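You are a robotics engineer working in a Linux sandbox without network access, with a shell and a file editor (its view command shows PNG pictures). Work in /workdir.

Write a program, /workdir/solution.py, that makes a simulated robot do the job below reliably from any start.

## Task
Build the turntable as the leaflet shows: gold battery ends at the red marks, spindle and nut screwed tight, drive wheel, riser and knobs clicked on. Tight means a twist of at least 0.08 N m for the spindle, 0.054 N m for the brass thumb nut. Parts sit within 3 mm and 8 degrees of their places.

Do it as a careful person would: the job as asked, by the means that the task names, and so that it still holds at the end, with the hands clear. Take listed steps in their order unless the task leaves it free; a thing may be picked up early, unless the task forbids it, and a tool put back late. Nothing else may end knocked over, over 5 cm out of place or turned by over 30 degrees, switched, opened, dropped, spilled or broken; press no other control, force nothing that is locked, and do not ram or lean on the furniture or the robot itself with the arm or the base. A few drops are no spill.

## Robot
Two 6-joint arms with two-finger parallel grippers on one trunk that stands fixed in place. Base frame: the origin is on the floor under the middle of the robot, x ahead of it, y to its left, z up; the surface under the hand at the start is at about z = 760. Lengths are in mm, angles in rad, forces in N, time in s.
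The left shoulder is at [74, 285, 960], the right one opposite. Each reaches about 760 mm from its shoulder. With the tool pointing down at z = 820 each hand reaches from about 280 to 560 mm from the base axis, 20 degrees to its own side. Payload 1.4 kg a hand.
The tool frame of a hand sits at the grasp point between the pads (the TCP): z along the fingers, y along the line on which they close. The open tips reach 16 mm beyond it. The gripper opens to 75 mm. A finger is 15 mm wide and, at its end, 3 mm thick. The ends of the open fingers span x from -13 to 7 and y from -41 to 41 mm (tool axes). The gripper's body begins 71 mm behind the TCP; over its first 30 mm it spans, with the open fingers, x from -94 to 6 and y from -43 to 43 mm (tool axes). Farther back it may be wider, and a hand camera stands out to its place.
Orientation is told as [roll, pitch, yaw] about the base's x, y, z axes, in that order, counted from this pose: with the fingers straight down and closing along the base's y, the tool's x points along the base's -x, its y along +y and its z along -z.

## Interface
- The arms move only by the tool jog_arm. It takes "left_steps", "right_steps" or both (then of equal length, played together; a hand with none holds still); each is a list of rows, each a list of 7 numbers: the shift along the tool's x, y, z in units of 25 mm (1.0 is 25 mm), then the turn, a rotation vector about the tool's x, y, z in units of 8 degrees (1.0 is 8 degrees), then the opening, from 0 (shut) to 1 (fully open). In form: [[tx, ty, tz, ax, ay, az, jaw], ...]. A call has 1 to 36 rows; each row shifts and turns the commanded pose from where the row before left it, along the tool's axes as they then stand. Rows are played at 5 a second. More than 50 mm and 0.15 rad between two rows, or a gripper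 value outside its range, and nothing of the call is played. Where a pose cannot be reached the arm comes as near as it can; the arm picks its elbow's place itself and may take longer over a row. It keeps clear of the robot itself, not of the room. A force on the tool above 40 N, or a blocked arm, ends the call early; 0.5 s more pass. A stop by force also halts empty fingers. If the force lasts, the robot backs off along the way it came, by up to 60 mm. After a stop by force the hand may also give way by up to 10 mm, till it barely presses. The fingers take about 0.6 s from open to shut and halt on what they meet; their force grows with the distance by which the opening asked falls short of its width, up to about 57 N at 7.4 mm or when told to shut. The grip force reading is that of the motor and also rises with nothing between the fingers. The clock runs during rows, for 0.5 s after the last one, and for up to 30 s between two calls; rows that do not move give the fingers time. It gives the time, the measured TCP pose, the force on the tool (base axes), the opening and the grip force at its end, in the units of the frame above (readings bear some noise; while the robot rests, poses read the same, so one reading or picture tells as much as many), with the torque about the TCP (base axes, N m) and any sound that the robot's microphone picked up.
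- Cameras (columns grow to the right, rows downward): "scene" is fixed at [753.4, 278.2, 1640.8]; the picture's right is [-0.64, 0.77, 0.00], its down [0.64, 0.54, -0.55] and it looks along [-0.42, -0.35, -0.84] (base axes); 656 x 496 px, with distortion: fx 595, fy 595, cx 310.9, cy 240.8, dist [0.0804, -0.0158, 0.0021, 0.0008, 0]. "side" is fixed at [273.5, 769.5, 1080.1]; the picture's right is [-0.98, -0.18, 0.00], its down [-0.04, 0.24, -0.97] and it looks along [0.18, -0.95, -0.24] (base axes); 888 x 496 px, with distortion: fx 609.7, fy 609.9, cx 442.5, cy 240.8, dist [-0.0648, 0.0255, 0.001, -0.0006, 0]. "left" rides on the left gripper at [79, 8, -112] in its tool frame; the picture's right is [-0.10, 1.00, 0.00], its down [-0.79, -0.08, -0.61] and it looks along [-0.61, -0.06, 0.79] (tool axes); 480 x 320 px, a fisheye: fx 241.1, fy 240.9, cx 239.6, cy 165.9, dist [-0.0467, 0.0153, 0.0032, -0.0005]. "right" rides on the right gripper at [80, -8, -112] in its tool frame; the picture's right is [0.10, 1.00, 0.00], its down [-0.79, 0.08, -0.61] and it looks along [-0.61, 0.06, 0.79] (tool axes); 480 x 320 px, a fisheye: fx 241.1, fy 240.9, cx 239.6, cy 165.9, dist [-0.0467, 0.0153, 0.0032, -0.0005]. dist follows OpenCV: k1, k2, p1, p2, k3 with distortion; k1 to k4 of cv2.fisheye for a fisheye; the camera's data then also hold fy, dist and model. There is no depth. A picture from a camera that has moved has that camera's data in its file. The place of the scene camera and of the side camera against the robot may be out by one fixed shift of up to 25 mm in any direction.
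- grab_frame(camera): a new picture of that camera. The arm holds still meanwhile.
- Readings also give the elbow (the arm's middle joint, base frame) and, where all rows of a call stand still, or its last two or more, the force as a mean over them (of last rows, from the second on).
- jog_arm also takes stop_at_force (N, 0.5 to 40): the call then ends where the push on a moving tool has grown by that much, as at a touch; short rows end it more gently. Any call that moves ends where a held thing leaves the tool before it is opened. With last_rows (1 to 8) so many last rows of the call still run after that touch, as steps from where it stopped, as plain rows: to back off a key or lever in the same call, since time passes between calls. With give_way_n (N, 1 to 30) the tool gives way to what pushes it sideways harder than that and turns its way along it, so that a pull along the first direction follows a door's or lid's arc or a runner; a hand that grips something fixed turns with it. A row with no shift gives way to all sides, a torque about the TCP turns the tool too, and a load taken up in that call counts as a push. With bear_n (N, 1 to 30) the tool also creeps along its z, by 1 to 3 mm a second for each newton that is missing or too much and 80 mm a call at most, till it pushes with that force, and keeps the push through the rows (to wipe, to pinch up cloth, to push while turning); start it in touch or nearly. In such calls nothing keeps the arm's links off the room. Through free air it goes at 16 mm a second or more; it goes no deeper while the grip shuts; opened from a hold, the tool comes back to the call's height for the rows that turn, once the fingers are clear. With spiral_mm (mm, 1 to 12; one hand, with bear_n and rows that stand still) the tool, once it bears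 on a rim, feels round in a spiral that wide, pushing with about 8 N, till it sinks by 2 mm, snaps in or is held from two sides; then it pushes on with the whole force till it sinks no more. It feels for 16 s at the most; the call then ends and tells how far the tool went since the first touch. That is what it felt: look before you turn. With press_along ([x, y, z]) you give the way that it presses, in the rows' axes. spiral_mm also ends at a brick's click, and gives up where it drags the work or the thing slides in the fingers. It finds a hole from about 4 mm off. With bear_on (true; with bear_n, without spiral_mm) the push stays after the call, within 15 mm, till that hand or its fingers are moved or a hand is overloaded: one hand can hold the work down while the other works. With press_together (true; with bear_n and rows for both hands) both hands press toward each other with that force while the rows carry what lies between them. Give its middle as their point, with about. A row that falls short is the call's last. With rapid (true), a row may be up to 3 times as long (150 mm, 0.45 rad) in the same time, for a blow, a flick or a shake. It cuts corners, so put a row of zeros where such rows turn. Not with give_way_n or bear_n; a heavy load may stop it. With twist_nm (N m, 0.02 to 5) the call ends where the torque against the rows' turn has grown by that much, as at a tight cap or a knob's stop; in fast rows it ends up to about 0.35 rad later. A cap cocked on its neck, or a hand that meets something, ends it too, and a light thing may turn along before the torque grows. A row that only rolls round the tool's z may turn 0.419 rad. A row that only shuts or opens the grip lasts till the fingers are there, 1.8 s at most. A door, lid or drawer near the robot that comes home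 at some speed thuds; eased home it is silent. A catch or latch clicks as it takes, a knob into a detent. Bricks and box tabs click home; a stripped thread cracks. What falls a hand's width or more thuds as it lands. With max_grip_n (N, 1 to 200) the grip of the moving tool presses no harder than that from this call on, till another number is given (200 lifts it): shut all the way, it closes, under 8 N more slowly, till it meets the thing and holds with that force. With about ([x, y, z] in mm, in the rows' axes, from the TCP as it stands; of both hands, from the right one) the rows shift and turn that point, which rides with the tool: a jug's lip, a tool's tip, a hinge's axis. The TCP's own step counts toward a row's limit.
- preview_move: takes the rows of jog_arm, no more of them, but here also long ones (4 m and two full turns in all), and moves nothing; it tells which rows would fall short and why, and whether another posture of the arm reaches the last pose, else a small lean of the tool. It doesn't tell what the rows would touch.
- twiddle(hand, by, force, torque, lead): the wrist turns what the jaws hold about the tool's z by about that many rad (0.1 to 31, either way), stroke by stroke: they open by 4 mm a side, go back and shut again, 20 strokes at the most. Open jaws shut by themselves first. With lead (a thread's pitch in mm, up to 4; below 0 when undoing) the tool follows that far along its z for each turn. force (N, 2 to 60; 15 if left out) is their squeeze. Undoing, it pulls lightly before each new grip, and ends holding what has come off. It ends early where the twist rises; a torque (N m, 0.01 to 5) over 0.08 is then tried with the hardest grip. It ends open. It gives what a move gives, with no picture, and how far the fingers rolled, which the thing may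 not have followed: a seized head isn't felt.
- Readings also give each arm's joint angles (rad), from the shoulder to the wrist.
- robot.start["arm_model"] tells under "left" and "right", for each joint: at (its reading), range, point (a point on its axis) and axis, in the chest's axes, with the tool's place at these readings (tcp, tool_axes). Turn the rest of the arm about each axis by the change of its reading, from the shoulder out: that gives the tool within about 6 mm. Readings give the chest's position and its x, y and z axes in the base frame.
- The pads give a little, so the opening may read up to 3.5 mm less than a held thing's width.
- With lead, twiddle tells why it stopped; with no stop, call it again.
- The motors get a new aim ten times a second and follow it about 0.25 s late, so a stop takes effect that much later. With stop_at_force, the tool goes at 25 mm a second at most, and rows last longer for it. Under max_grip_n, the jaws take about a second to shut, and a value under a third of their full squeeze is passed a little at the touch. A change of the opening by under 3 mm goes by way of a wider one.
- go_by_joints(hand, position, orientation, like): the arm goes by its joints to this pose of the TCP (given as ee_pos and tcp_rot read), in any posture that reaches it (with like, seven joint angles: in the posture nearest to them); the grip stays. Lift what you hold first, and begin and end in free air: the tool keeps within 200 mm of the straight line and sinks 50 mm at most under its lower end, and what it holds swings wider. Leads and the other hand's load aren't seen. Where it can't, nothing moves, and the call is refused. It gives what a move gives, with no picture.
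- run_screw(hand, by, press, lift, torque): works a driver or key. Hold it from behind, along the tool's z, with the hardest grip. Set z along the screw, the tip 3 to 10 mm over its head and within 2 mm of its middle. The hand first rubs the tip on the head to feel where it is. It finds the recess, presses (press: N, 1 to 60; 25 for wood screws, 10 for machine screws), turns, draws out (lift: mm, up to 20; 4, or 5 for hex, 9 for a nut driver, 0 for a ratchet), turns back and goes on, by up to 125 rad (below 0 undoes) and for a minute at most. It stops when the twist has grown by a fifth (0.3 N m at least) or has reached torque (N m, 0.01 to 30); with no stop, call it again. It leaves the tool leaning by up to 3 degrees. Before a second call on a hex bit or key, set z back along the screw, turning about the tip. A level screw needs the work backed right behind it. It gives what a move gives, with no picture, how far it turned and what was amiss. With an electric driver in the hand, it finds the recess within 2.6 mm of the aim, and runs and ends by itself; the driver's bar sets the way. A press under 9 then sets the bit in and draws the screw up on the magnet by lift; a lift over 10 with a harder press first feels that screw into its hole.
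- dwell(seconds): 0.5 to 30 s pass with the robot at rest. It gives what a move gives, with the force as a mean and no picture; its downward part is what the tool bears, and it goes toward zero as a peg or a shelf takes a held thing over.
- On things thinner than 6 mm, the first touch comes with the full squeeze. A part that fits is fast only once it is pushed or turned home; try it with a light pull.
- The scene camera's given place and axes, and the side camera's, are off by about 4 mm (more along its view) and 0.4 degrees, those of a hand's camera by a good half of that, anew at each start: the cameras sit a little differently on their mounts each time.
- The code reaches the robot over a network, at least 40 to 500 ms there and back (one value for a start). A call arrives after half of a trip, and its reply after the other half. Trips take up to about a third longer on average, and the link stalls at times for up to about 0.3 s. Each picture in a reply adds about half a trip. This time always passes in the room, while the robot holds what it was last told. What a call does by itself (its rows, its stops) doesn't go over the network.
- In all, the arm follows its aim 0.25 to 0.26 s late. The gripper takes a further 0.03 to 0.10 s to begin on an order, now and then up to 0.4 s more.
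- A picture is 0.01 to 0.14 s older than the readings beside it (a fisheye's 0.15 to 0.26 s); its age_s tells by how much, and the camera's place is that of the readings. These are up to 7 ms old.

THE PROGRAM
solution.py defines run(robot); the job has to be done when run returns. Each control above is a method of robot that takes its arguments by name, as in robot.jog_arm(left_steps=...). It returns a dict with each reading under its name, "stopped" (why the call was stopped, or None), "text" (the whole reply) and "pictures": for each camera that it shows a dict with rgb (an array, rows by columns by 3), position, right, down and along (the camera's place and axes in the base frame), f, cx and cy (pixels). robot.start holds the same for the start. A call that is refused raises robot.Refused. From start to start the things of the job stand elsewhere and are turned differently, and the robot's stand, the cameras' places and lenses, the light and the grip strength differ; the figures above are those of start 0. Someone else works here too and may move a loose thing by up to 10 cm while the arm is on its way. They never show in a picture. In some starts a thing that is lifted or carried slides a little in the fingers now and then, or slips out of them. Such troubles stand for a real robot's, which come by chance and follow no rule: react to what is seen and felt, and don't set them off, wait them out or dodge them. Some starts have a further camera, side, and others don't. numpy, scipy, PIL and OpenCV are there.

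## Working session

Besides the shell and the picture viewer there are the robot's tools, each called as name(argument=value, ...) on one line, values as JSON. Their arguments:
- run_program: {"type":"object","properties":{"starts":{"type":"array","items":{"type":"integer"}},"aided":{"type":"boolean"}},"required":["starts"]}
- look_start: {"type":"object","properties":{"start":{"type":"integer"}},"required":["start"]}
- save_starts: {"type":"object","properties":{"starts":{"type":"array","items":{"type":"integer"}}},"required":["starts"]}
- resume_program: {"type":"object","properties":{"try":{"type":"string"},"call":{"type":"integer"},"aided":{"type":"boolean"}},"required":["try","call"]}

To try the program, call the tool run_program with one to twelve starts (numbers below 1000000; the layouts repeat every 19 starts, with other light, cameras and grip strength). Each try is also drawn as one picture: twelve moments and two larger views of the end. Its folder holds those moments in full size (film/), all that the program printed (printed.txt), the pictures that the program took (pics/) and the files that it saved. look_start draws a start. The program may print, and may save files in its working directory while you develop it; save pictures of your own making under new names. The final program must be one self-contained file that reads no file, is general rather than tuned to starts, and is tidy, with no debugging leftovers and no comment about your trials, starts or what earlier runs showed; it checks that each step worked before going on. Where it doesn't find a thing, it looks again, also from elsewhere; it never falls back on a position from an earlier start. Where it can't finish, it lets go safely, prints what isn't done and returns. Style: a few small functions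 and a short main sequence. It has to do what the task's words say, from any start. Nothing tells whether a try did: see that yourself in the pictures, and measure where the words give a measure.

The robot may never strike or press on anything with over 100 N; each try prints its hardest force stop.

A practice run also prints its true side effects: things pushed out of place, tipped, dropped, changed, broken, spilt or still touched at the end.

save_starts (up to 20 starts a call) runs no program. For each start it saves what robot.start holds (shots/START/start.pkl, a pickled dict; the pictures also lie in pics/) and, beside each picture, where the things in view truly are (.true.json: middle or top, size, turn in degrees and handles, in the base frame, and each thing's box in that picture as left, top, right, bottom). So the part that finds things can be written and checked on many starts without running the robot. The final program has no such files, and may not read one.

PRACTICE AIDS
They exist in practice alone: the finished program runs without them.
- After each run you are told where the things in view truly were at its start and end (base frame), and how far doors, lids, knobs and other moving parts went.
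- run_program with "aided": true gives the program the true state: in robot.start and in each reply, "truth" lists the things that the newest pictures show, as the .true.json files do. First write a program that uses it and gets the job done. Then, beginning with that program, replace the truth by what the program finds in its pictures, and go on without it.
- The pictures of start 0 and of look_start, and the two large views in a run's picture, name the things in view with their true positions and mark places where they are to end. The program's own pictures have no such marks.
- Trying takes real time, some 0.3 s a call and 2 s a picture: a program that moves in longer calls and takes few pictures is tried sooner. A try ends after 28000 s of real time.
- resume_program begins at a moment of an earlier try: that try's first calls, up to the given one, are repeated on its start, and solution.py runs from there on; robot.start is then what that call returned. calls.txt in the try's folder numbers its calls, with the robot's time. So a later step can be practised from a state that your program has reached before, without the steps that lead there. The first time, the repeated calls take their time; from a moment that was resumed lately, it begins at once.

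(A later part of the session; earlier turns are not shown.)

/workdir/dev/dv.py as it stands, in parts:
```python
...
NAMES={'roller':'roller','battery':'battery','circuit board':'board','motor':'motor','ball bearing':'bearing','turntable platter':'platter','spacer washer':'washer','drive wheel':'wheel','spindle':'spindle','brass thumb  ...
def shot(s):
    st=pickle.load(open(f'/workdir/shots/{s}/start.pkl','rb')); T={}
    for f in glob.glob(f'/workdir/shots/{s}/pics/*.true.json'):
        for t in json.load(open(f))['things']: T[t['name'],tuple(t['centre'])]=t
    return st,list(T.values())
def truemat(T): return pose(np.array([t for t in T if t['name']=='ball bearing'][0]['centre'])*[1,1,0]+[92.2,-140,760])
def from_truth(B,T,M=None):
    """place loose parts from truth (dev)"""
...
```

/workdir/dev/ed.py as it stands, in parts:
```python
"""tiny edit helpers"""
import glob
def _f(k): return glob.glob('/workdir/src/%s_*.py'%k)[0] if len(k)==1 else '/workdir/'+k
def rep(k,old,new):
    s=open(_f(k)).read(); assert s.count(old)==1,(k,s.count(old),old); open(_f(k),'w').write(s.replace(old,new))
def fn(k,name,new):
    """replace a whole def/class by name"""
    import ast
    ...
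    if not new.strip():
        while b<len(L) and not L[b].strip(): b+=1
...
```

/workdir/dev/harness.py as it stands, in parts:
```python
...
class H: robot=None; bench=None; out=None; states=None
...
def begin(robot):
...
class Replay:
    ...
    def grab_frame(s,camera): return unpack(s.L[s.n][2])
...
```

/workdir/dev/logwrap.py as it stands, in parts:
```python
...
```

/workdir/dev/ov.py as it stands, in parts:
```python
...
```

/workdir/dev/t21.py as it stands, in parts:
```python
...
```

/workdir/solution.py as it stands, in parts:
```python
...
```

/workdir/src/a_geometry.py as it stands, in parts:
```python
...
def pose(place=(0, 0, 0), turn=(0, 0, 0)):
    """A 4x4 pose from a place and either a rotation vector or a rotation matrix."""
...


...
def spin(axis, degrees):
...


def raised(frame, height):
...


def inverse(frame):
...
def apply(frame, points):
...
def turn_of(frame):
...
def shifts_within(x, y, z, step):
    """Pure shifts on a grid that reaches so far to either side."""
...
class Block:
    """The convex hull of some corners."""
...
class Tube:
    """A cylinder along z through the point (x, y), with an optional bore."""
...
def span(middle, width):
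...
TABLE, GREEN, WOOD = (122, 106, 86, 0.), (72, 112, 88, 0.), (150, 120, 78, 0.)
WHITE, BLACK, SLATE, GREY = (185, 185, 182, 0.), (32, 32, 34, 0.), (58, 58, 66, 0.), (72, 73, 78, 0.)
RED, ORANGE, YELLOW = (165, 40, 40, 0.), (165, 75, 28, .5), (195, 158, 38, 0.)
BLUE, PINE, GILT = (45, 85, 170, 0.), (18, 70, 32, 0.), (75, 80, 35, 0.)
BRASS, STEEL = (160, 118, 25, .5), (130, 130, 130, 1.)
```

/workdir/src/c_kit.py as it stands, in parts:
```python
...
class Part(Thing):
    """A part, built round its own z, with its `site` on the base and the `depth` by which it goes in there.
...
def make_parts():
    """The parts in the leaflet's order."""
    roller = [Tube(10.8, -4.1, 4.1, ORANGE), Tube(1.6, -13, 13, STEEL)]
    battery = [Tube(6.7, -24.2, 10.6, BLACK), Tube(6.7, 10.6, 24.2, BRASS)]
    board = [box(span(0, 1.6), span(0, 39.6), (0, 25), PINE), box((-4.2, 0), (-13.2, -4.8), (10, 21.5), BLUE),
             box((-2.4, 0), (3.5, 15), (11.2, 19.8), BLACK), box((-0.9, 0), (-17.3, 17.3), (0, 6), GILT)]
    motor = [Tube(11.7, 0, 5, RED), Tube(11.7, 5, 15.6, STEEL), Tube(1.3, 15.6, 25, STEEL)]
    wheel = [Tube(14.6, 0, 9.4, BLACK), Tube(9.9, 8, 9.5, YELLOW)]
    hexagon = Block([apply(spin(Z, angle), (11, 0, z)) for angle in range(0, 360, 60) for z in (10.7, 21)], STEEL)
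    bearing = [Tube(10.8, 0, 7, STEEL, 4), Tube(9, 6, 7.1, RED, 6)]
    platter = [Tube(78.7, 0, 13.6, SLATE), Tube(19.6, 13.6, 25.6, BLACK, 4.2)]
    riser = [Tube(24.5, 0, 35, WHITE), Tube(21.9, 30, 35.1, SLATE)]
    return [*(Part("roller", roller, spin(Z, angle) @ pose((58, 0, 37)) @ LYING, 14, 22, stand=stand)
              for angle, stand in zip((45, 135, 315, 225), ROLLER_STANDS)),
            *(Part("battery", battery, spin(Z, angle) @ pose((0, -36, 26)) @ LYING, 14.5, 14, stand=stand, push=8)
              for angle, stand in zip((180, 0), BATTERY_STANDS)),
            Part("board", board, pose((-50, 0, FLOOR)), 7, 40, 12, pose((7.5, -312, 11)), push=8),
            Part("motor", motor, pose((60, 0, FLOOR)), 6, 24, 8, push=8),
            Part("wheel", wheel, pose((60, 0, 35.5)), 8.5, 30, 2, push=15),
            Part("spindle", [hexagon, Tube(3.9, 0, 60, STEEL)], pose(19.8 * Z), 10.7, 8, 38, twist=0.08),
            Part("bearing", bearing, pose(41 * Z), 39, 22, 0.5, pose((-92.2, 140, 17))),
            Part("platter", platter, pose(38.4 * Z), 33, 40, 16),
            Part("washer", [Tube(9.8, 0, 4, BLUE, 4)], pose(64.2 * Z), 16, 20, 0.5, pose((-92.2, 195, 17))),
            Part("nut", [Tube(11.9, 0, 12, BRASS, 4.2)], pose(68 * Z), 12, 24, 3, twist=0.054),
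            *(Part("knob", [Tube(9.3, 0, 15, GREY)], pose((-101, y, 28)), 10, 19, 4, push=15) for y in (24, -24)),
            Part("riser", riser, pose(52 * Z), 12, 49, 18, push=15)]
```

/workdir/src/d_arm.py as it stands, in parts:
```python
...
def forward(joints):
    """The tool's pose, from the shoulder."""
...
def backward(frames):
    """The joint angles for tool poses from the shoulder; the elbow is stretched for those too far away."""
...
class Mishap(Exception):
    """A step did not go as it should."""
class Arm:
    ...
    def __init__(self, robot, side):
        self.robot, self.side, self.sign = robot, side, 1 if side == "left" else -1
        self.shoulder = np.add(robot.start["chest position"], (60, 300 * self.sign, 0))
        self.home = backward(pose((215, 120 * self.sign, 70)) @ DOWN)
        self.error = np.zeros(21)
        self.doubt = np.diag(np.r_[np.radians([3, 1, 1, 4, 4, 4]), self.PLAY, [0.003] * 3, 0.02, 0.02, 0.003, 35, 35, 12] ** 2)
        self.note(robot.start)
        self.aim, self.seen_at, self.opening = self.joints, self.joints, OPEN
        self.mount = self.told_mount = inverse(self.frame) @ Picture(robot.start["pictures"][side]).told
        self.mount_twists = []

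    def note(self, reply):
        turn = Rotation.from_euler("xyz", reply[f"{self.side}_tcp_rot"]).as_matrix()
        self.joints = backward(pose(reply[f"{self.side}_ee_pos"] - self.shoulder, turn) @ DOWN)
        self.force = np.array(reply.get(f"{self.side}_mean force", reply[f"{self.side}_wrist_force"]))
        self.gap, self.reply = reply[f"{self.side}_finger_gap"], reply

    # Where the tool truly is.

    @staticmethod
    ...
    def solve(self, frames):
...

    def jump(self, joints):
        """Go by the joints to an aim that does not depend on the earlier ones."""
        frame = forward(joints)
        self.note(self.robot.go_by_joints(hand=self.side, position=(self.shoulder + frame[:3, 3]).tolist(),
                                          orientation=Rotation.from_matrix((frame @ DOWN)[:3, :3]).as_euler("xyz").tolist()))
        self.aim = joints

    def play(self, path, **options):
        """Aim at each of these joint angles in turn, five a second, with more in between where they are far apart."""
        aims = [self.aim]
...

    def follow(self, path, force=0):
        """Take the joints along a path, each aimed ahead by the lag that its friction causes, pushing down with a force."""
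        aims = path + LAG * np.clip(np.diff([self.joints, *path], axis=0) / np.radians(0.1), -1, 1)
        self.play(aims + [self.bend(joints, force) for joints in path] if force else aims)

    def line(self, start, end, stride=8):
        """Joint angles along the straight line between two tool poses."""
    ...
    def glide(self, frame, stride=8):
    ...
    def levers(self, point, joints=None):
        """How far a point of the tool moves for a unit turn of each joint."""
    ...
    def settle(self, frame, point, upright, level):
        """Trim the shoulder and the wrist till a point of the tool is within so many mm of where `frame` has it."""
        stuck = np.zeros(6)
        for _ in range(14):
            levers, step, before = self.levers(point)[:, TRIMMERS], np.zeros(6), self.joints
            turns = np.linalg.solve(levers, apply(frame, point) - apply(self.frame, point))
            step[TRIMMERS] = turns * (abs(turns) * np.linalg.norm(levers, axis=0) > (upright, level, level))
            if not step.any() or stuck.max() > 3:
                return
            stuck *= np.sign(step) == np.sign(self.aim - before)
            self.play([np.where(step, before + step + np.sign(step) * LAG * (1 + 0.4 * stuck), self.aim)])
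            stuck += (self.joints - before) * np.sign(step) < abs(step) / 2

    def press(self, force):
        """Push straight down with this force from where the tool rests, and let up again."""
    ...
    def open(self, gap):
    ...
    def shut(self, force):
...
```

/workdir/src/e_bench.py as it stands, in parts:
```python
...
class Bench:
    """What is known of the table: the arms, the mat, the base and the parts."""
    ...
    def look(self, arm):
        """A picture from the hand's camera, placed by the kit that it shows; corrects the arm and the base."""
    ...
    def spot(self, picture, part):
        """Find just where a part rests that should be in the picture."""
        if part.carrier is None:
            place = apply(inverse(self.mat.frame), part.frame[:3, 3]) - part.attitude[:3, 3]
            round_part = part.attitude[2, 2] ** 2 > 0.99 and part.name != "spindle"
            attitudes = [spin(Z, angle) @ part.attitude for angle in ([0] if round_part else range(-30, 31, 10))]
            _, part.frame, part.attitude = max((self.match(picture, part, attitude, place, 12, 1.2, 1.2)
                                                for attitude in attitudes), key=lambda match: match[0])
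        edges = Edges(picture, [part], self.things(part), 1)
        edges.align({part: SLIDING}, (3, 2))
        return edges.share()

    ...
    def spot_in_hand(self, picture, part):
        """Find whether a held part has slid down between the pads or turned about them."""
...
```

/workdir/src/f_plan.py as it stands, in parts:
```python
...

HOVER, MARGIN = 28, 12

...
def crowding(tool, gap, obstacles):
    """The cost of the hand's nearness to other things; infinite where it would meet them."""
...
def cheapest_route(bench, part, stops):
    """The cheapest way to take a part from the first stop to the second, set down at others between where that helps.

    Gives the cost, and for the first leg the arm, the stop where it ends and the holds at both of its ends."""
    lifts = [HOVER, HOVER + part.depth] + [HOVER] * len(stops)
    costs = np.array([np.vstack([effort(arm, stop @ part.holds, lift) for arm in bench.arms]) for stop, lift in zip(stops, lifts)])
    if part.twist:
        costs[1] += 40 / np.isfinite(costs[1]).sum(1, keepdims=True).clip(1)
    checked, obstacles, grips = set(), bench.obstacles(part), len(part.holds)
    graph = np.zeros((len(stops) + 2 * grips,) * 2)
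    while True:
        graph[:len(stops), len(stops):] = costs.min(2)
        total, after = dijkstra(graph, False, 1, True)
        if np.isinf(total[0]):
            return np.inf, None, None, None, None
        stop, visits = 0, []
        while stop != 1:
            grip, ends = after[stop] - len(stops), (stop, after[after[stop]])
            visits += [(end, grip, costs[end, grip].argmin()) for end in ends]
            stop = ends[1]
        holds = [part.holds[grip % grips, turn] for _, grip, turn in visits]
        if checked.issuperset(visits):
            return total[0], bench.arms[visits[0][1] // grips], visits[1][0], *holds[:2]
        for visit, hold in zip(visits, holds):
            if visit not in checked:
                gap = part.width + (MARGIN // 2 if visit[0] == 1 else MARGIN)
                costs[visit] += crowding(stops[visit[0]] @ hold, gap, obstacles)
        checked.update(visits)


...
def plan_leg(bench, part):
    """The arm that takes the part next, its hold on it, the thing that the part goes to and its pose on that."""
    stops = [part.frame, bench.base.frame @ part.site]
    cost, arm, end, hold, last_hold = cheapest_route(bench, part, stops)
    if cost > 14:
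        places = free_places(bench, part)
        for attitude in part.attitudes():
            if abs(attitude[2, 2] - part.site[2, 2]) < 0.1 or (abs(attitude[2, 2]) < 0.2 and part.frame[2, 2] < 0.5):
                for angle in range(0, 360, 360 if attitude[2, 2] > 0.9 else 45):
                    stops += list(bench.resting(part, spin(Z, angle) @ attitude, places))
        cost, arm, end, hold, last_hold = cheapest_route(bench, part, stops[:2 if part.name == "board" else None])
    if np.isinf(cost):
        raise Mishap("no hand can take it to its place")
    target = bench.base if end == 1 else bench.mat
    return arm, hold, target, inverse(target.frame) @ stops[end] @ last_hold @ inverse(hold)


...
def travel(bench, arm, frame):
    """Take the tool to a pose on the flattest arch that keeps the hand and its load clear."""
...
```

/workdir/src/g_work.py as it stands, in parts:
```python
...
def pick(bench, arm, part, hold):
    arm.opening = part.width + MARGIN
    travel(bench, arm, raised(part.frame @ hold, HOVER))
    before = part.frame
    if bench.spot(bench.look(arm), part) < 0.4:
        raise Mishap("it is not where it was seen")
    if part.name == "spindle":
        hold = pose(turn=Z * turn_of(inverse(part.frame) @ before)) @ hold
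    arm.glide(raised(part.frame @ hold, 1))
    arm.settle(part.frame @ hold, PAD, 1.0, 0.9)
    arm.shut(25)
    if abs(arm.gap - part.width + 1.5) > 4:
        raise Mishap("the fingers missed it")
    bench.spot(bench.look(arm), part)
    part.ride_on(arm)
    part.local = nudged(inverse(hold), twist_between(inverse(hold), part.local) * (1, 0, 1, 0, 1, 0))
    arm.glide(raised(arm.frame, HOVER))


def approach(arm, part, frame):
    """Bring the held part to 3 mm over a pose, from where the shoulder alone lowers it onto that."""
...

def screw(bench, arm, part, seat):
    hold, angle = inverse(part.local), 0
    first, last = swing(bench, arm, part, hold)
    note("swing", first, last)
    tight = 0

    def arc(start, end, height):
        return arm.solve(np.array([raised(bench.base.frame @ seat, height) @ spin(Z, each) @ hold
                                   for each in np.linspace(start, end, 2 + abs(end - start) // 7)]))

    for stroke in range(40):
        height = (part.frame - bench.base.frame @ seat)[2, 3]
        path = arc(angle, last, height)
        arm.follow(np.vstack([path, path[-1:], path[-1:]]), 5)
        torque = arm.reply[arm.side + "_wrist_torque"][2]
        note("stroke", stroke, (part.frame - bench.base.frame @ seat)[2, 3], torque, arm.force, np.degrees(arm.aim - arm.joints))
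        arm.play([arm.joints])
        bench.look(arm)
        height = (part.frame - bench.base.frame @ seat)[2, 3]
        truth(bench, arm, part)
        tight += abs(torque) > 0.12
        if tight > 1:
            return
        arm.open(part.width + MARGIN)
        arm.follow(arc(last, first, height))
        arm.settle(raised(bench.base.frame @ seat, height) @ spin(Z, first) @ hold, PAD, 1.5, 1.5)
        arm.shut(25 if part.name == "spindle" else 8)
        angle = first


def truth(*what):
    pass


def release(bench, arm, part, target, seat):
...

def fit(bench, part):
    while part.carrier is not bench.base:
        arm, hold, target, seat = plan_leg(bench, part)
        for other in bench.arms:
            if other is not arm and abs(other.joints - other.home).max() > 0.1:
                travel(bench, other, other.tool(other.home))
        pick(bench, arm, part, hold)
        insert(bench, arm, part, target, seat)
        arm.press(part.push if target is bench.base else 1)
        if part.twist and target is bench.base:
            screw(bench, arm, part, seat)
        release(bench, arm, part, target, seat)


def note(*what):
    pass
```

View /workdir/v/a.png

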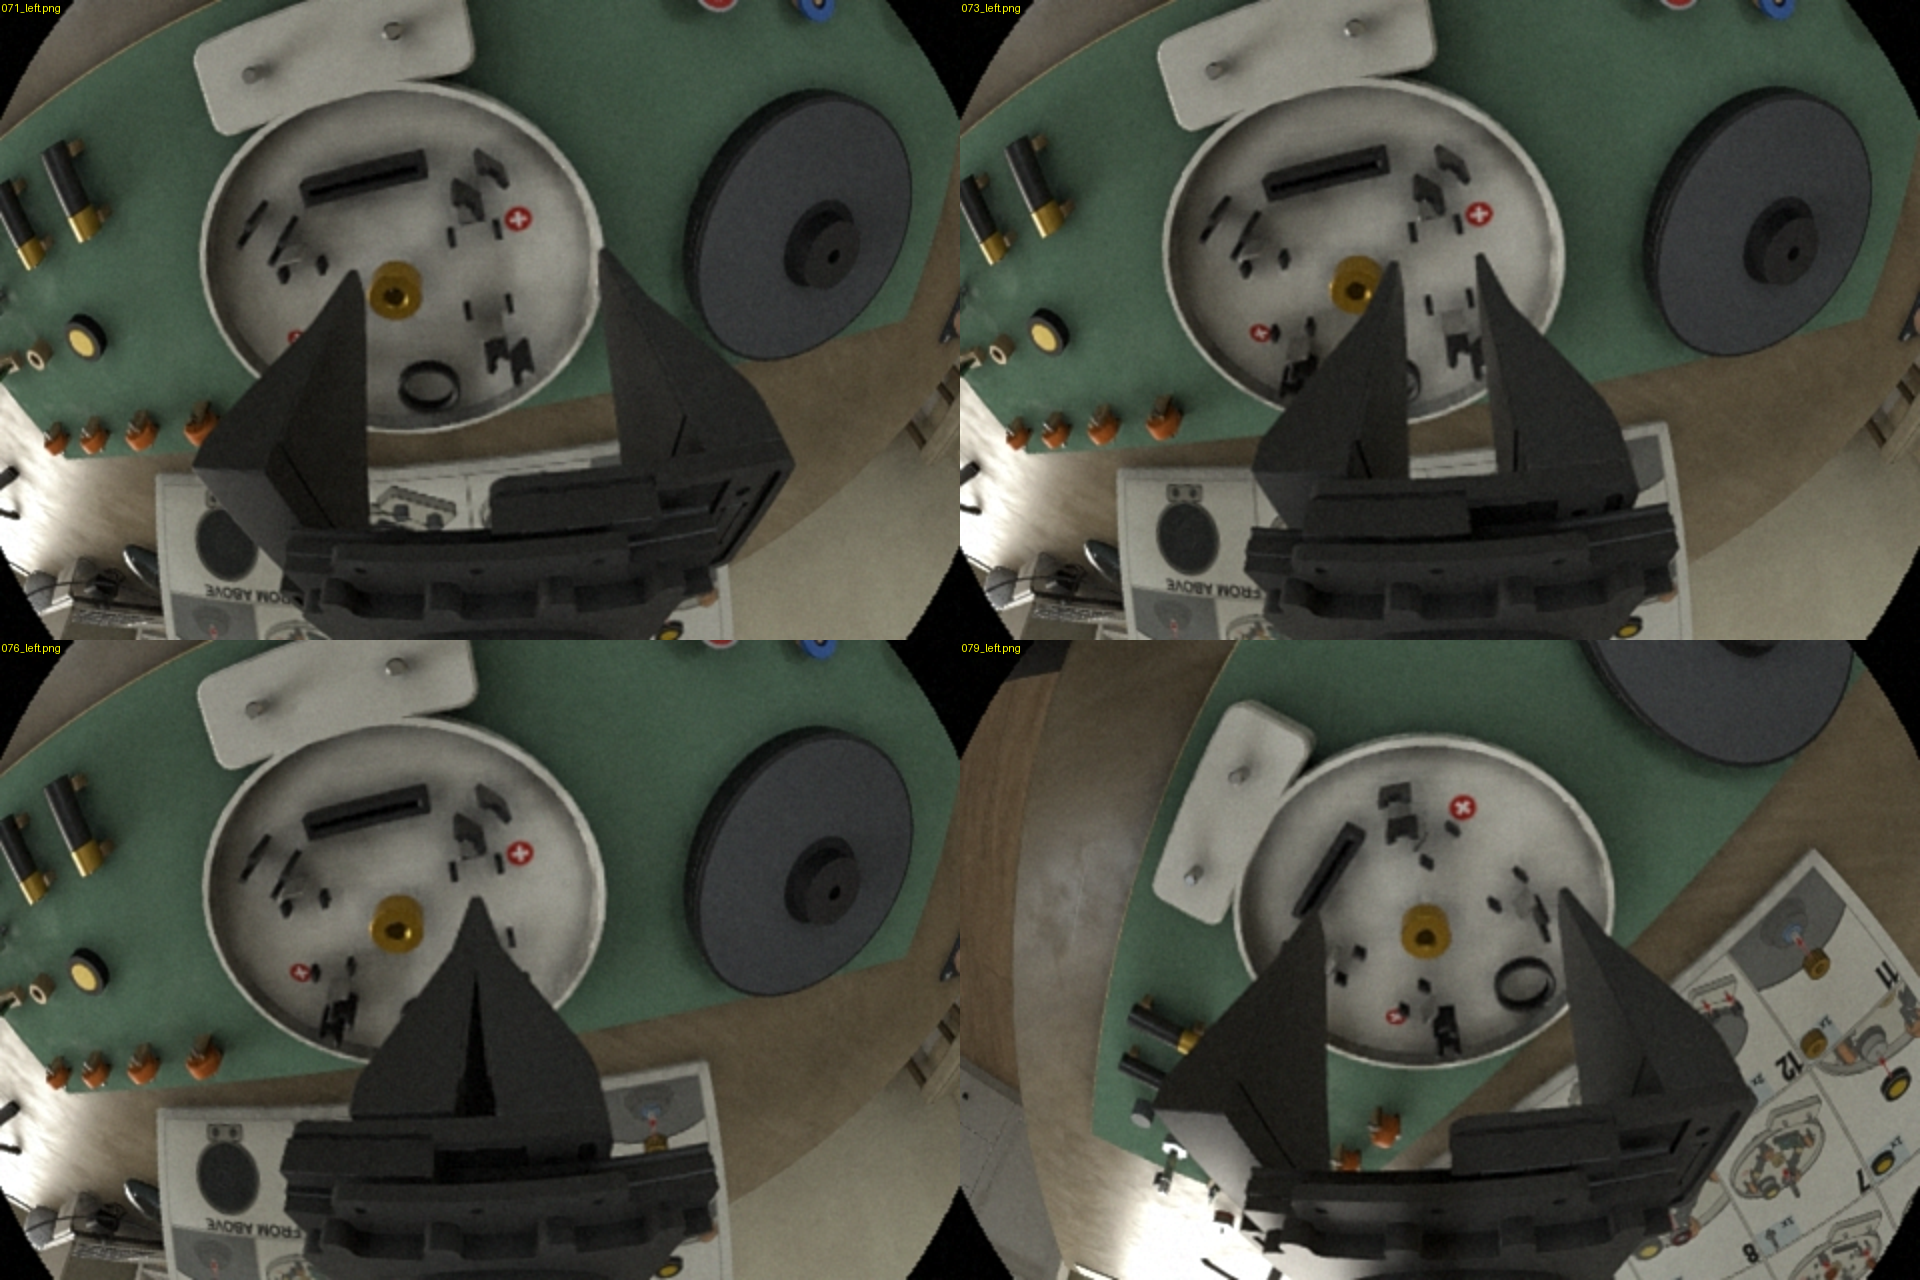

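```bash
cd /workdir/dev && python ov.py 009_start0 4 56 4 318r 323r 334r 362r 254r 264r 291r 222 2>&1 | tail -3
```

```text
#291   spot 0.84 77 [-0.1,-0.6,0.,0.,-0.,-0.]
#222   look r 0.70 1732 [0.,0.9,0.3,0.,-0.2,-0.] base [-0.1,0.2,-0.]
#222   inhand 0.90 144 [0.,0.,0.,-0.,0.,-0.] free [0.9,0.,-1.6,-0.3,0.6,-0.2]
```

View /workdir/v/a.png

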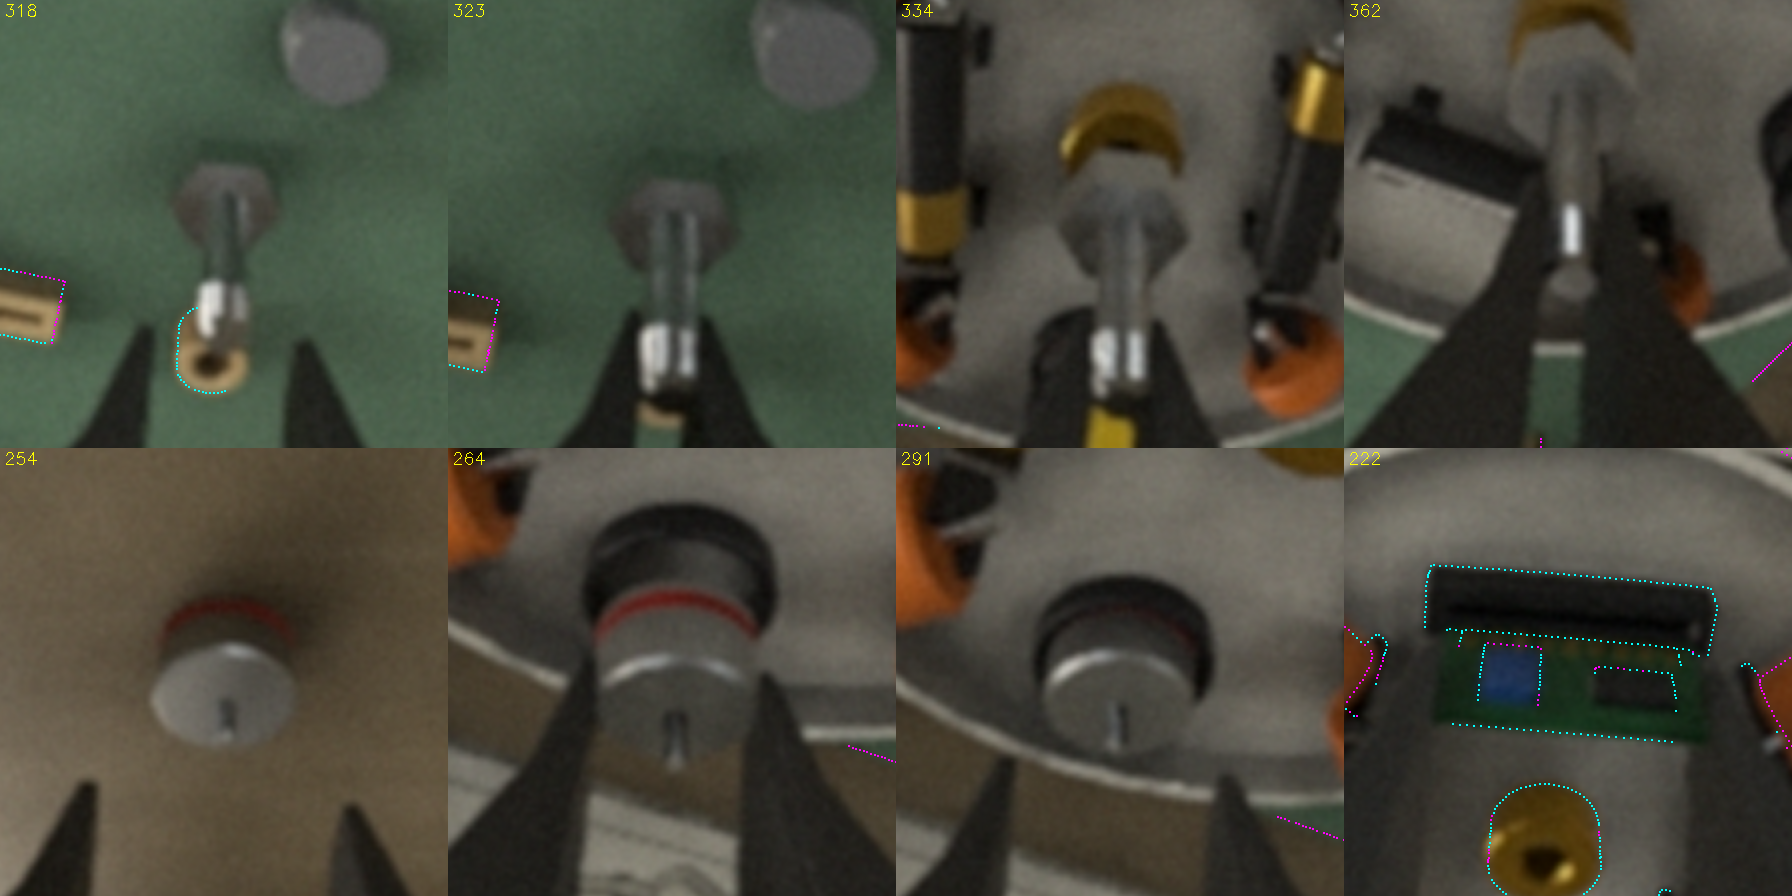

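```bash
cd /workdir/dev && python - <<'E'
from ed import *
rep('a','BRASS, STEEL = (160, 118, 25, .5), (130, 130, 130, 1.)','BRASS, STEEL, POLISH = (160, 118, 25, .5), (130, 130, 130, 1.), (105, 100, 102, .8)')
rep('c','''    motor = [Tube(11.7, 0, 5, RED), Tube(11.7, 5, 15.6, STEEL), Tube(1.3, 15.6, 25, STEEL)]''',
'''    motor = [Tube(11.7, 0, 5, RED), Tube(11.7, 5, 15.6, STEEL), Tube(11.7, 15.6, 15.7, POLISH), Tube(1.3, 15.6, 25, STEEL)]''')
rep('c','''    hexagon = Block([apply(spin(Z, angle), (11, 0, z)) for angle in range(0, 360, 60) for z in (10.7, 21)], STEEL)
''','''    spindle = [Block([apply(spin(Z, angle), (11, 0, z)) for angle in range(0, 360, 60) for z in heights], colour)
               for heights, colour in (((10.7, 20.9), STEEL), ((20.9, 21), POLISH))] + [Tube(3.9, 0, 60, STEEL)]
''')
rep('c','Part("spindle", [hexagon, Tube(3.9, 0, 60, STEEL)], pose(19.8 * Z), 10.7, 8, 38, twist=0.08)','Part("spindle", spindle, pose(20 * Z), 11, 8, 38, twist=0.08)')
rep('c','box(span(0, 1.6), span(0, 39.6), (0, 25), PINE)','box(span(0, 1.6), span(0, 39.6), (0, 25.6), PINE)')
rep('c','Part("board", board, pose((-50, 0, FLOOR)), 7, 40, 12,','Part("board", board, pose((-50, 0, 20)), 7, 40, 12,')
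rep('c','pose((60, 0, 35.5)), 8.5, 30','pose((60, 0, 36)), 8, 30')
E
python ov.py 009_start0 4 56 4 318 323 334 362 254 264 291 251 2>&1 | grep -v look
```

```text
#318   spot 0.79 182 [-0.4,0.1,0.,0.,0.,30.6]
#323   spot 0.75 151 [-4.7,-2.5,0.,0.,0.,9.7]
#334   inhand 0.69 137 [0.,-0.,0.,0.,0.,-0.] free [1.3,0.1,-1.2,-0.5,-1.6,9.]
#254   spot 0.67 174 [0.1,0.2,0.,0.,0.,-0.]
#264   inhand 0.61 141 [-0.,-0.,0.,0.,-0.,0.] free [-1.9,-0.7,0.6,-2.7,3.,-0.]
#291   spot 0.58 132 [-0.8,-0.5,0.,0.,-0.,-0.]
#251   spot 0.80 115 [-0.7,-0.1,0.,0.,0.,0.1]
```

View /workdir/v/a.png

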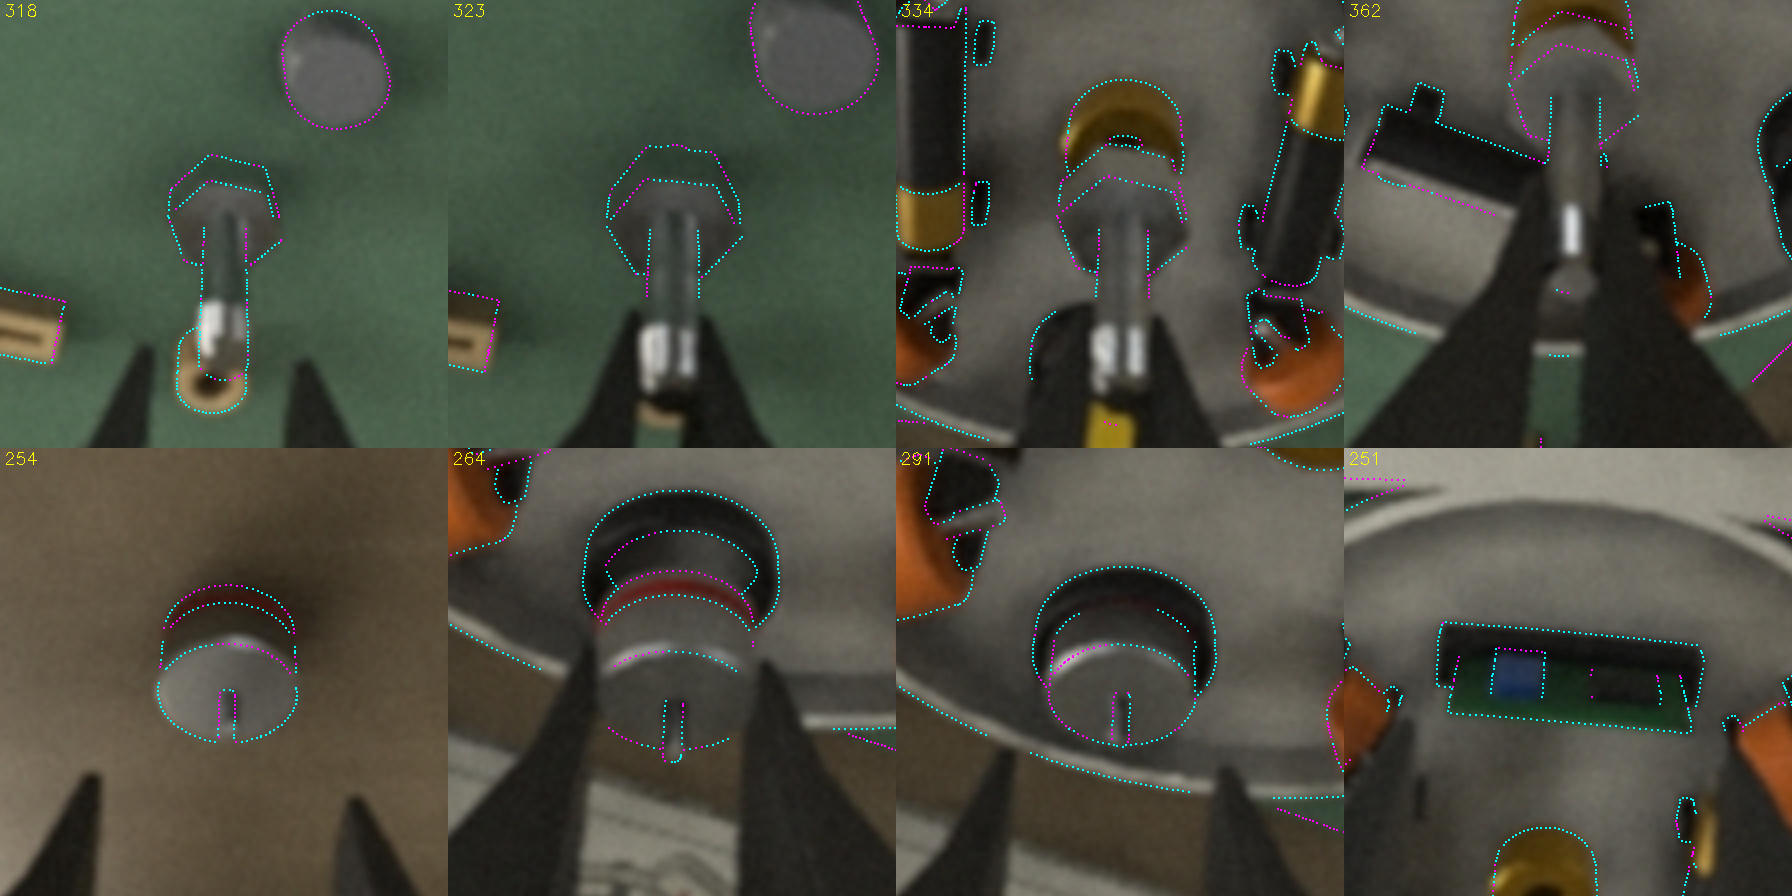

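```bash
cd /workdir/dev && python - <<'E'
from ed import *
rep('c','''    spindle = [Block([apply(spin(Z, angle), (11, 0, z)) for angle in range(0, 360, 60) for z in heights], colour)
               for heights, colour in (((10.7, 20.9), STEEL), ((20.9, 21), POLISH))] + [Tube(3.9, 0, 60, STEEL)]
''','''    spindle = [Tube(10, 10.7, 20.9, STEEL), Tube(10, 20.9, 21, POLISH), Tube(3.9, 0, 60, STEEL)]
''')
rep('c','Tube(11.7, 0, 5, RED), Tube(11.7, 5, 15.6, STEEL)','Tube(11.7, 1.3, 5, RED), Tube(10.5, 0, 2, RED), Tube(11.7, 5, 15.6, STEEL)')
rep('a','(72, 73, 78, 0.)','(84, 82, 88, 0.)')
rep('e','round_part = part.attitude[2, 2] ** 2 > 0.99 and part.name != "spindle"','round_part = part.attitude[2, 2] ** 2 > 0.99')
fn('d','note','''
    def note(self, reply):
        turn = Rotation.from_euler("xyz", reply[f"{self.side}_tcp_rot"]).as_matrix()
        self.joints = backward(pose(reply[f"{self.side}_ee_pos"] - self.shoulder, turn) @ DOWN)
        self.force = np.array(reply.get(f"{self.side}_mean force", reply[f"{self.side}_wrist_force"]))
        self.gap, self.reply = reply[f"{self.side}_finger_gap"], reply
        self.heard += str(reply.get("heard", ""))
''')
rep('d','''        self.error = np.zeros(21)
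''','''        self.error, self.heard = np.zeros(21), ""
''')
fn('d','jump','''
    def jump(self, joints):
        """Go by the joints to an aim that does not depend on the earlier ones."""
        frame = forward(joints)
        self.note(self.robot.go_by_joints(hand=self.side, position=(self.shoulder + frame[:3, 3]).tolist(),
                                          orientation=Rotation.from_matrix((frame @ DOWN)[:3, :3]).as_euler("xyz").tolist(),
                                          like=self.reply[f"{self.side}_joint angles"]))
        self.aim = joints
''')
rep('d','for _ in range(14):','for _ in range(7):')
rep('d','self.play([np.where(step, before + step + np.sign(step) * LAG * (1 + 0.4 * stuck), self.aim)])','self.jump(np.where(step, before + step + np.sign(step) * LAG * (1 + 0.4 * stuck), self.aim))')
rep('d','def follow(self, path, force=0):','def follow(self, path, force=0, **options):')
rep('d','for joints in path] if force else aims)','for joints in path] if force else aims, **options)')
fn('d','slack','''
    def strain(self, frames):
        """How near to the ends of their ranges the joints come at these tool poses; infinite beyond them."""
        joints = self.solve(frames)
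        slack = np.degrees(np.minimum(joints - LOWEST, HIGHEST - joints).min(-1))
        elbow = np.degrees(joints[..., 2] - LOWEST[2]) + 8
        return np.where(slack > 2, (15 / slack.clip(1)) ** 2 + (40 / elbow.clip(1)) ** 2, np.inf)
''')
fn('f','effort','''
def effort(arm, tools, lift=0):
    """How awkward the arm finds these tool poses and the same ones lifted; infinite where it cannot take them."""
    tilt = np.degrees(np.arccos(-tools[..., 2, 2].clip(-1, 1)))
    cost, down = np.full(tilt.shape, np.inf, np.float32), tilt < 62
    cost[down] = 1 + (tilt[down] / 25) ** 2 + 0.8 * arm.strain(tools[down]) + 0.2 * arm.strain(raised(tools[down], lift))
    return cost
''')
rep('f','costs[1] += 40 / np.isfinite(costs[1]).sum(1, keepdims=True).clip(1)','costs[1] += 60 / (costs[1] < EASY).sum(1, keepdims=True).clip(1)')
rep('f','HOVER, MARGIN = 28, 12','HOVER, MARGIN, EASY = 28, 12, 9')
rep('f','if cost > 14:','if cost > 20:')
rep('g','''    before = part.frame
''','')
rep('g','''    if part.name == "spindle":
        hold = pose(turn=Z * turn_of(inverse(part.frame) @ before)) @ hold
''','')
rep('g','part) < 0.4:','part) < 0.1:')
fn('g','insert','''
def dip(arm, part, mouth):
    """Lower the held part through the mouth of its site; gives where it gets to from there."""
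    tool, foot = mouth @ inverse(part.local), part.local[:3, 3]
    arm.settle(tool, foot, np.inf, 0.45)
    entered = arm.joints - np.eye(6)[1] * ((part.frame - mouth)[2, 3] + 1.5) / arm.levers(foot)[2, 1]
    onward = arm.line(tool, raised(tool, -3.5), 2) - arm.solve(tool)
    arm.follow(np.vstack([np.linspace(arm.joints, entered, 4)[1:], entered + onward]))
    return (part.frame - mouth)[:3, 3]


def sink(arm, part, frame):
    """Lower the held part straight down to a pose, or as far as it goes freely; gives the height that is left."""
    left, aim = (part.frame - frame)[2, 3], np.inf
    while 0 < aim and 1 < left < aim + 4:
        aim = max(left - 14, -2)
        arm.glide(raised(arm.frame, aim - left), 4)
        left = (part.frame - frame)[2, 3]
    return left


def insert(bench, arm, part, seat):
    """Take the held part into its site. Where it meets the rim, try where the way in is then most likely."""
    travel(bench, arm, raised(bench.base.frame @ seat @ inverse(part.local), part.depth + 16))
    bench.spot_in_hand(bench.look(arm), part)
    offsets = shifts_within(3, 3, 0, 0.25)
    chances = np.exp(-(offsets[:, :3, 3] ** 2).sum(1) / 3)
    for attempt in range(10):
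        approach(arm, part, raised(bench.base.frame @ seat, part.depth))
        bench.spot_in_hand(bench.look(arm), part)
        offset = offsets[chances.argmax()]
        reached = dip(arm, part, offset @ raised(bench.base.frame @ seat, part.depth)) + offset[:3, 3]
        note("DIP", part, attempt, offset[:2, 3], reached)
        if reached[2] < (-1.2 if part.name == "nut" else -2.2):
            left = 0 if part.twist else sink(arm, part, bench.base.frame @ seat)
            note("SUNK", left)
            if left < 5 or attempt > 2:
                return
        chances *= 1 - 0.7 * np.exp(-((offsets[:, :2, 3] - reached[:2]) ** 2).sum(1) / 2)
        height = (part.frame - bench.base.frame @ seat)[2, 3]
        arm.glide(raised(arm.frame, part.depth + 4 - height))
    raise Mishap("it does not go in")


def set_down(bench, arm, part, frame):
    travel(bench, arm, raised(frame @ inverse(part.local), 16))
    bench.spot_in_hand(bench.look(arm), part)
    arm.glide(raised(frame @ inverse(part.local), -1.5), 4)
''')
fn('g','swing','''
def swing(bench, arm, part, tool):
    """The first and last turn about the part's axis, in degrees and clockwise, that the tool can go through."""
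    obstacles, angles = bench.obstacles(part), [0]
    for step in (10, -10) * 18:
        angle = max(angles) + step if step > 0 else min(angles) + step
        if len(angles) < 19 and effort(arm, tool(angle)) < EASY and crowding(tool(angle), part.width + MARGIN, obstacles) < 2:
            angles.append(angle)
    return max(angles), min(angles)
''')
fn('g','screw','''
def screw(bench, arm, part, seat):
    hold, angle, height = inverse(part.local), 0, (part.frame - bench.base.frame @ seat)[2, 3]

    def tool(angle):
        return raised(bench.base.frame @ seat, height) @ spin(Z, angle) @ hold

    def arc(start, end):
        return arm.solve(np.array([tool(each) for each in np.linspace(start, end, 2 + int(abs(end - start) / 7.3))]))

    first, last = swing(bench, arm, part, tool)
    note("swing", first, last, height)
    tight = 0
    for stroke in range(40):
        path = arc(angle, last)
        try:
            arm.follow(np.vstack([path, path[-1:], path[-1:]]), 4, twist_nm=1.5 * part.twist * (1 + tight / 2))
        except Mishap:
            tight += 1
        reached = np.degrees(turn_of(arm.frame @ inverse(tool(last)))[2]) + last
        note("STROKE", stroke, reached, height, (arm.frame - tool(reached))[:3, 3], arm.reply[arm.side + "_wrist_torque"][2], arm.force, np.degrees(arm.aim - arm.joints))
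        height = max(0, height - (angle - reached) / 360 * 1.25)
        arm.open(part.width + MARGIN + 4)
        arm.follow(arc(reached, first))
        part.carrier, part.local = bench.base, raised(seat, height)
        bench.look(arm)
        truth(bench, arm, part)
        arm.settle(tool(first), PAD, 1.5, 1.5)
        arm.shut(25 if part.name == "spindle" else 10)
        angle = first
        if tight > 3:
            return
''')
fn('g','fit','''
def fit(bench, part):
    while part.carrier is not bench.base:
        arm, hold, target, seat = plan_leg(bench, part)
        for other in bench.arms:
            if other is not arm and abs(other.joints - other.home).max() > 0.1:
                travel(bench, other, other.tool(other.home))
        pick(bench, arm, part, hold)
        if target is bench.base:
            insert(bench, arm, part, seat)
            arm.press(part.push)
            note("PRESSED", (part.frame - bench.base.frame @ seat)[:3, 3])
            if part.twist:
                screw(bench, arm, part, seat)
        else:
            set_down(bench, arm, part, target.frame @ seat)
        release(bench, arm, part, target, seat)
''')
E
cat ../runs/009_start0/solution.py; python t21.py 0 2 5 12 14 17
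```

```text
import sys; sys.path.insert(0,'/workdir/dev')
from harness import *
def run(robot):
    robot=begin(robot); T=shot(int(os.getcwd().split('start')[1])%19)[1]; H.M=truemat(T)
    B=Bench(robot,H.M); from_truth(B,T)
    for a in B.arms: a.jump(a.home)
    for a in B.arms:
        for y in(300,200,100):
            travel(B,a,pose((min(H.M[0,3]-60,380),np.clip(H.M[1,3]*a.sign+y,20,600)*a.sign,930))@spin(Z,-a.sign*20)@DOWN); B.look(a)
        travel(B,a,a.tool(a.home))
    for p in B.parts:
        if p.local is None: continue
        if p.stand is None and p.name!='knob':
            T=[t for t in robot.grab_frame(camera='scene')['truth'] if NAMES[t['name']]==p.name]
            from_truth(B,T,H.M)
        try: fit(B,p)
        except Mishap as m: print(p.name,m); break
0 6.5s roll R6(25/0>27/45); roll R4(10/0>14/-45); roll R4(10/0>14/-45); roll R4(10/0>10/45); batt R8(0/0>0/90) L5(15/-90>15/0); batt R4(10/0>10/0); boar R4(10/0>10/0); moto R6(25/-20>25/30); whee R6(25/20>25/30); spin R8(15/80>15/40); bear L4(15/-100>15/-40); plat L4(20/-10>20/-40); wash L6(20/-90>20/-40); nut L9(20/0>20/-40); knob R3(0/70>0/140); rise L4(20/80>20/-40)
2 8.2s roll L5(18/0>15/45); roll R4(14/0>22/135); roll R4(5/0>21/-45); roll R4(15/0>15/45); batt R7(0/0>0/135) L4(0/-45>0/0); batt L4(11/0>5/0); boar R4(15/0>15/0); moto L4(0/10>0/-120); whee L5(20/-50>20/-30); spin L9(30/-50>30/20); bear L3(0/-10>0/60); plat L3(0/80>0/60); wash L5(0/0>0/-120); nut L6(-5/-10>-5/-120); knob L3(-5/20>-5/-120); rise L3(0/30>0/-120)
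5 5.8s roll R10(40/0>44/45); roll R8(31/0>36/-45); roll R8(30/0>36/-45); roll R6(30/0>30/45); batt R13(5/0>5/90) L9(30/-90>30/0); batt R7(30/0>30/0); boar R6(25/0>25/0); moto R10(40/90>40/30); whee R10(45/0>45/30); spin R13(40/0>40/30); bear L7(35/-60>35/-30); plat L7(35/-10>35/-30); wash L8(35/30>35/-30); nut L14(40/-70>40/-30); knob R5(20/-20>20/60); rise L6(24/70>35/-30)
12 13.3s roll L3(11/0>5/45); roll L4(14/0>10/-45); roll R4(5/0>21/-45); roll R4(15/0>15/45); batt L6(0/0>0/45) L3(0/-135>0/0); batt L3(0/0>0/0); boar R5(20/0>20/0); moto L3(-5/-10>-5/60); whee L4(0/-140>0/60); spin L7(15/-60>15/50); bear L3(-5/0>-5/-110); plat L3(0/80>0/-110); wash L5(-5/10>-5/60); nut L6(-10/30>-10/-120); knob L3(-5/0>-5/-90); rise L3(0/120>0/60)
14 6.1s roll L7(31/0>31/45); roll L8(36/0>30/-45); roll R8(22/0>44/-45); roll R7(30/0>30/45); batt L9(10/0>0/90) L4(10/-90>10/0); batt L5(15/0>15/0); boar R11(45/0>45/0); moto L8(35/-60>35/-30); whee L6(25/-40>25/-20); spin L10(30/-40>30/-20); bear L4(15/70>15/-20); plat L4(15/10>15/-20); wash L5(15/-60>15/-20); nut L7(10/-10>10/-20); knob L4(10/-50>10/-20); rise L4(15/-40>15/-20)
17 8.4s roll L3(14/0>10/45); roll L4(14/0>10/-45); roll L5(22/0>20/-45); roll R6(25/0>25/45); batt L6(0/0>0/90) L3(0/-90>0/0); batt L3(5/0>5/0); boar L6(25/0>25/0); moto L6(25/-80>25/0); whee L4(0/50>0/-100); spin L6(-5/50>-5/70); bear L3(0/10>0/-100); plat L3(0/100>0/-100); wash L5(5/20>5/-100); nut L6(-5/10>-5/70); knob L3(5/10>5/-20); rise L3(-3/100>10/-20)
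```

```bash
cd /workdir && cat > solution.py <<'E'
import sys; sys.path.insert(0,'/workdir/dev')
from harness import *
def run(robot):
    robot=begin(robot); T=shot(int(os.getcwd().split('start')[1])%19)[1]; H.M=truemat(T)
    B=Bench(robot,H.M); from_truth(B,T)
    for a in B.arms: a.jump(a.home)
    for a in B.arms:
        for y in(300,200,100):
            travel(B,a,pose((min(H.M[0,3]-60,380),np.clip(H.M[1,3]*a.sign+y,20,600)*a.sign,930))@spin(Z,-a.sign*20)@DOWN); B.look(a)
        travel(B,a,a.tool(a.home))
    for p in B.parts:
        if p.local is None: continue
        if p.stand is None and p.name!='knob':
            T=[t for t in robot.grab_frame(camera='scene')['truth'] if NAMES[t['name']]==p.name]
            from_truth(B,T,H.M)
        try: fit(B,p)
        except Mishap as m:
            print(p.name,m); a=p.carrier
            if a in B.arms:
                a.open(p.width+8); a.glide(raised(a.frame,40))
            p.carrier=p.local=None
            if p.name in('spindle','platter'): break
    print('cpu',time.process_time())
E
```

```text
(no output)
```

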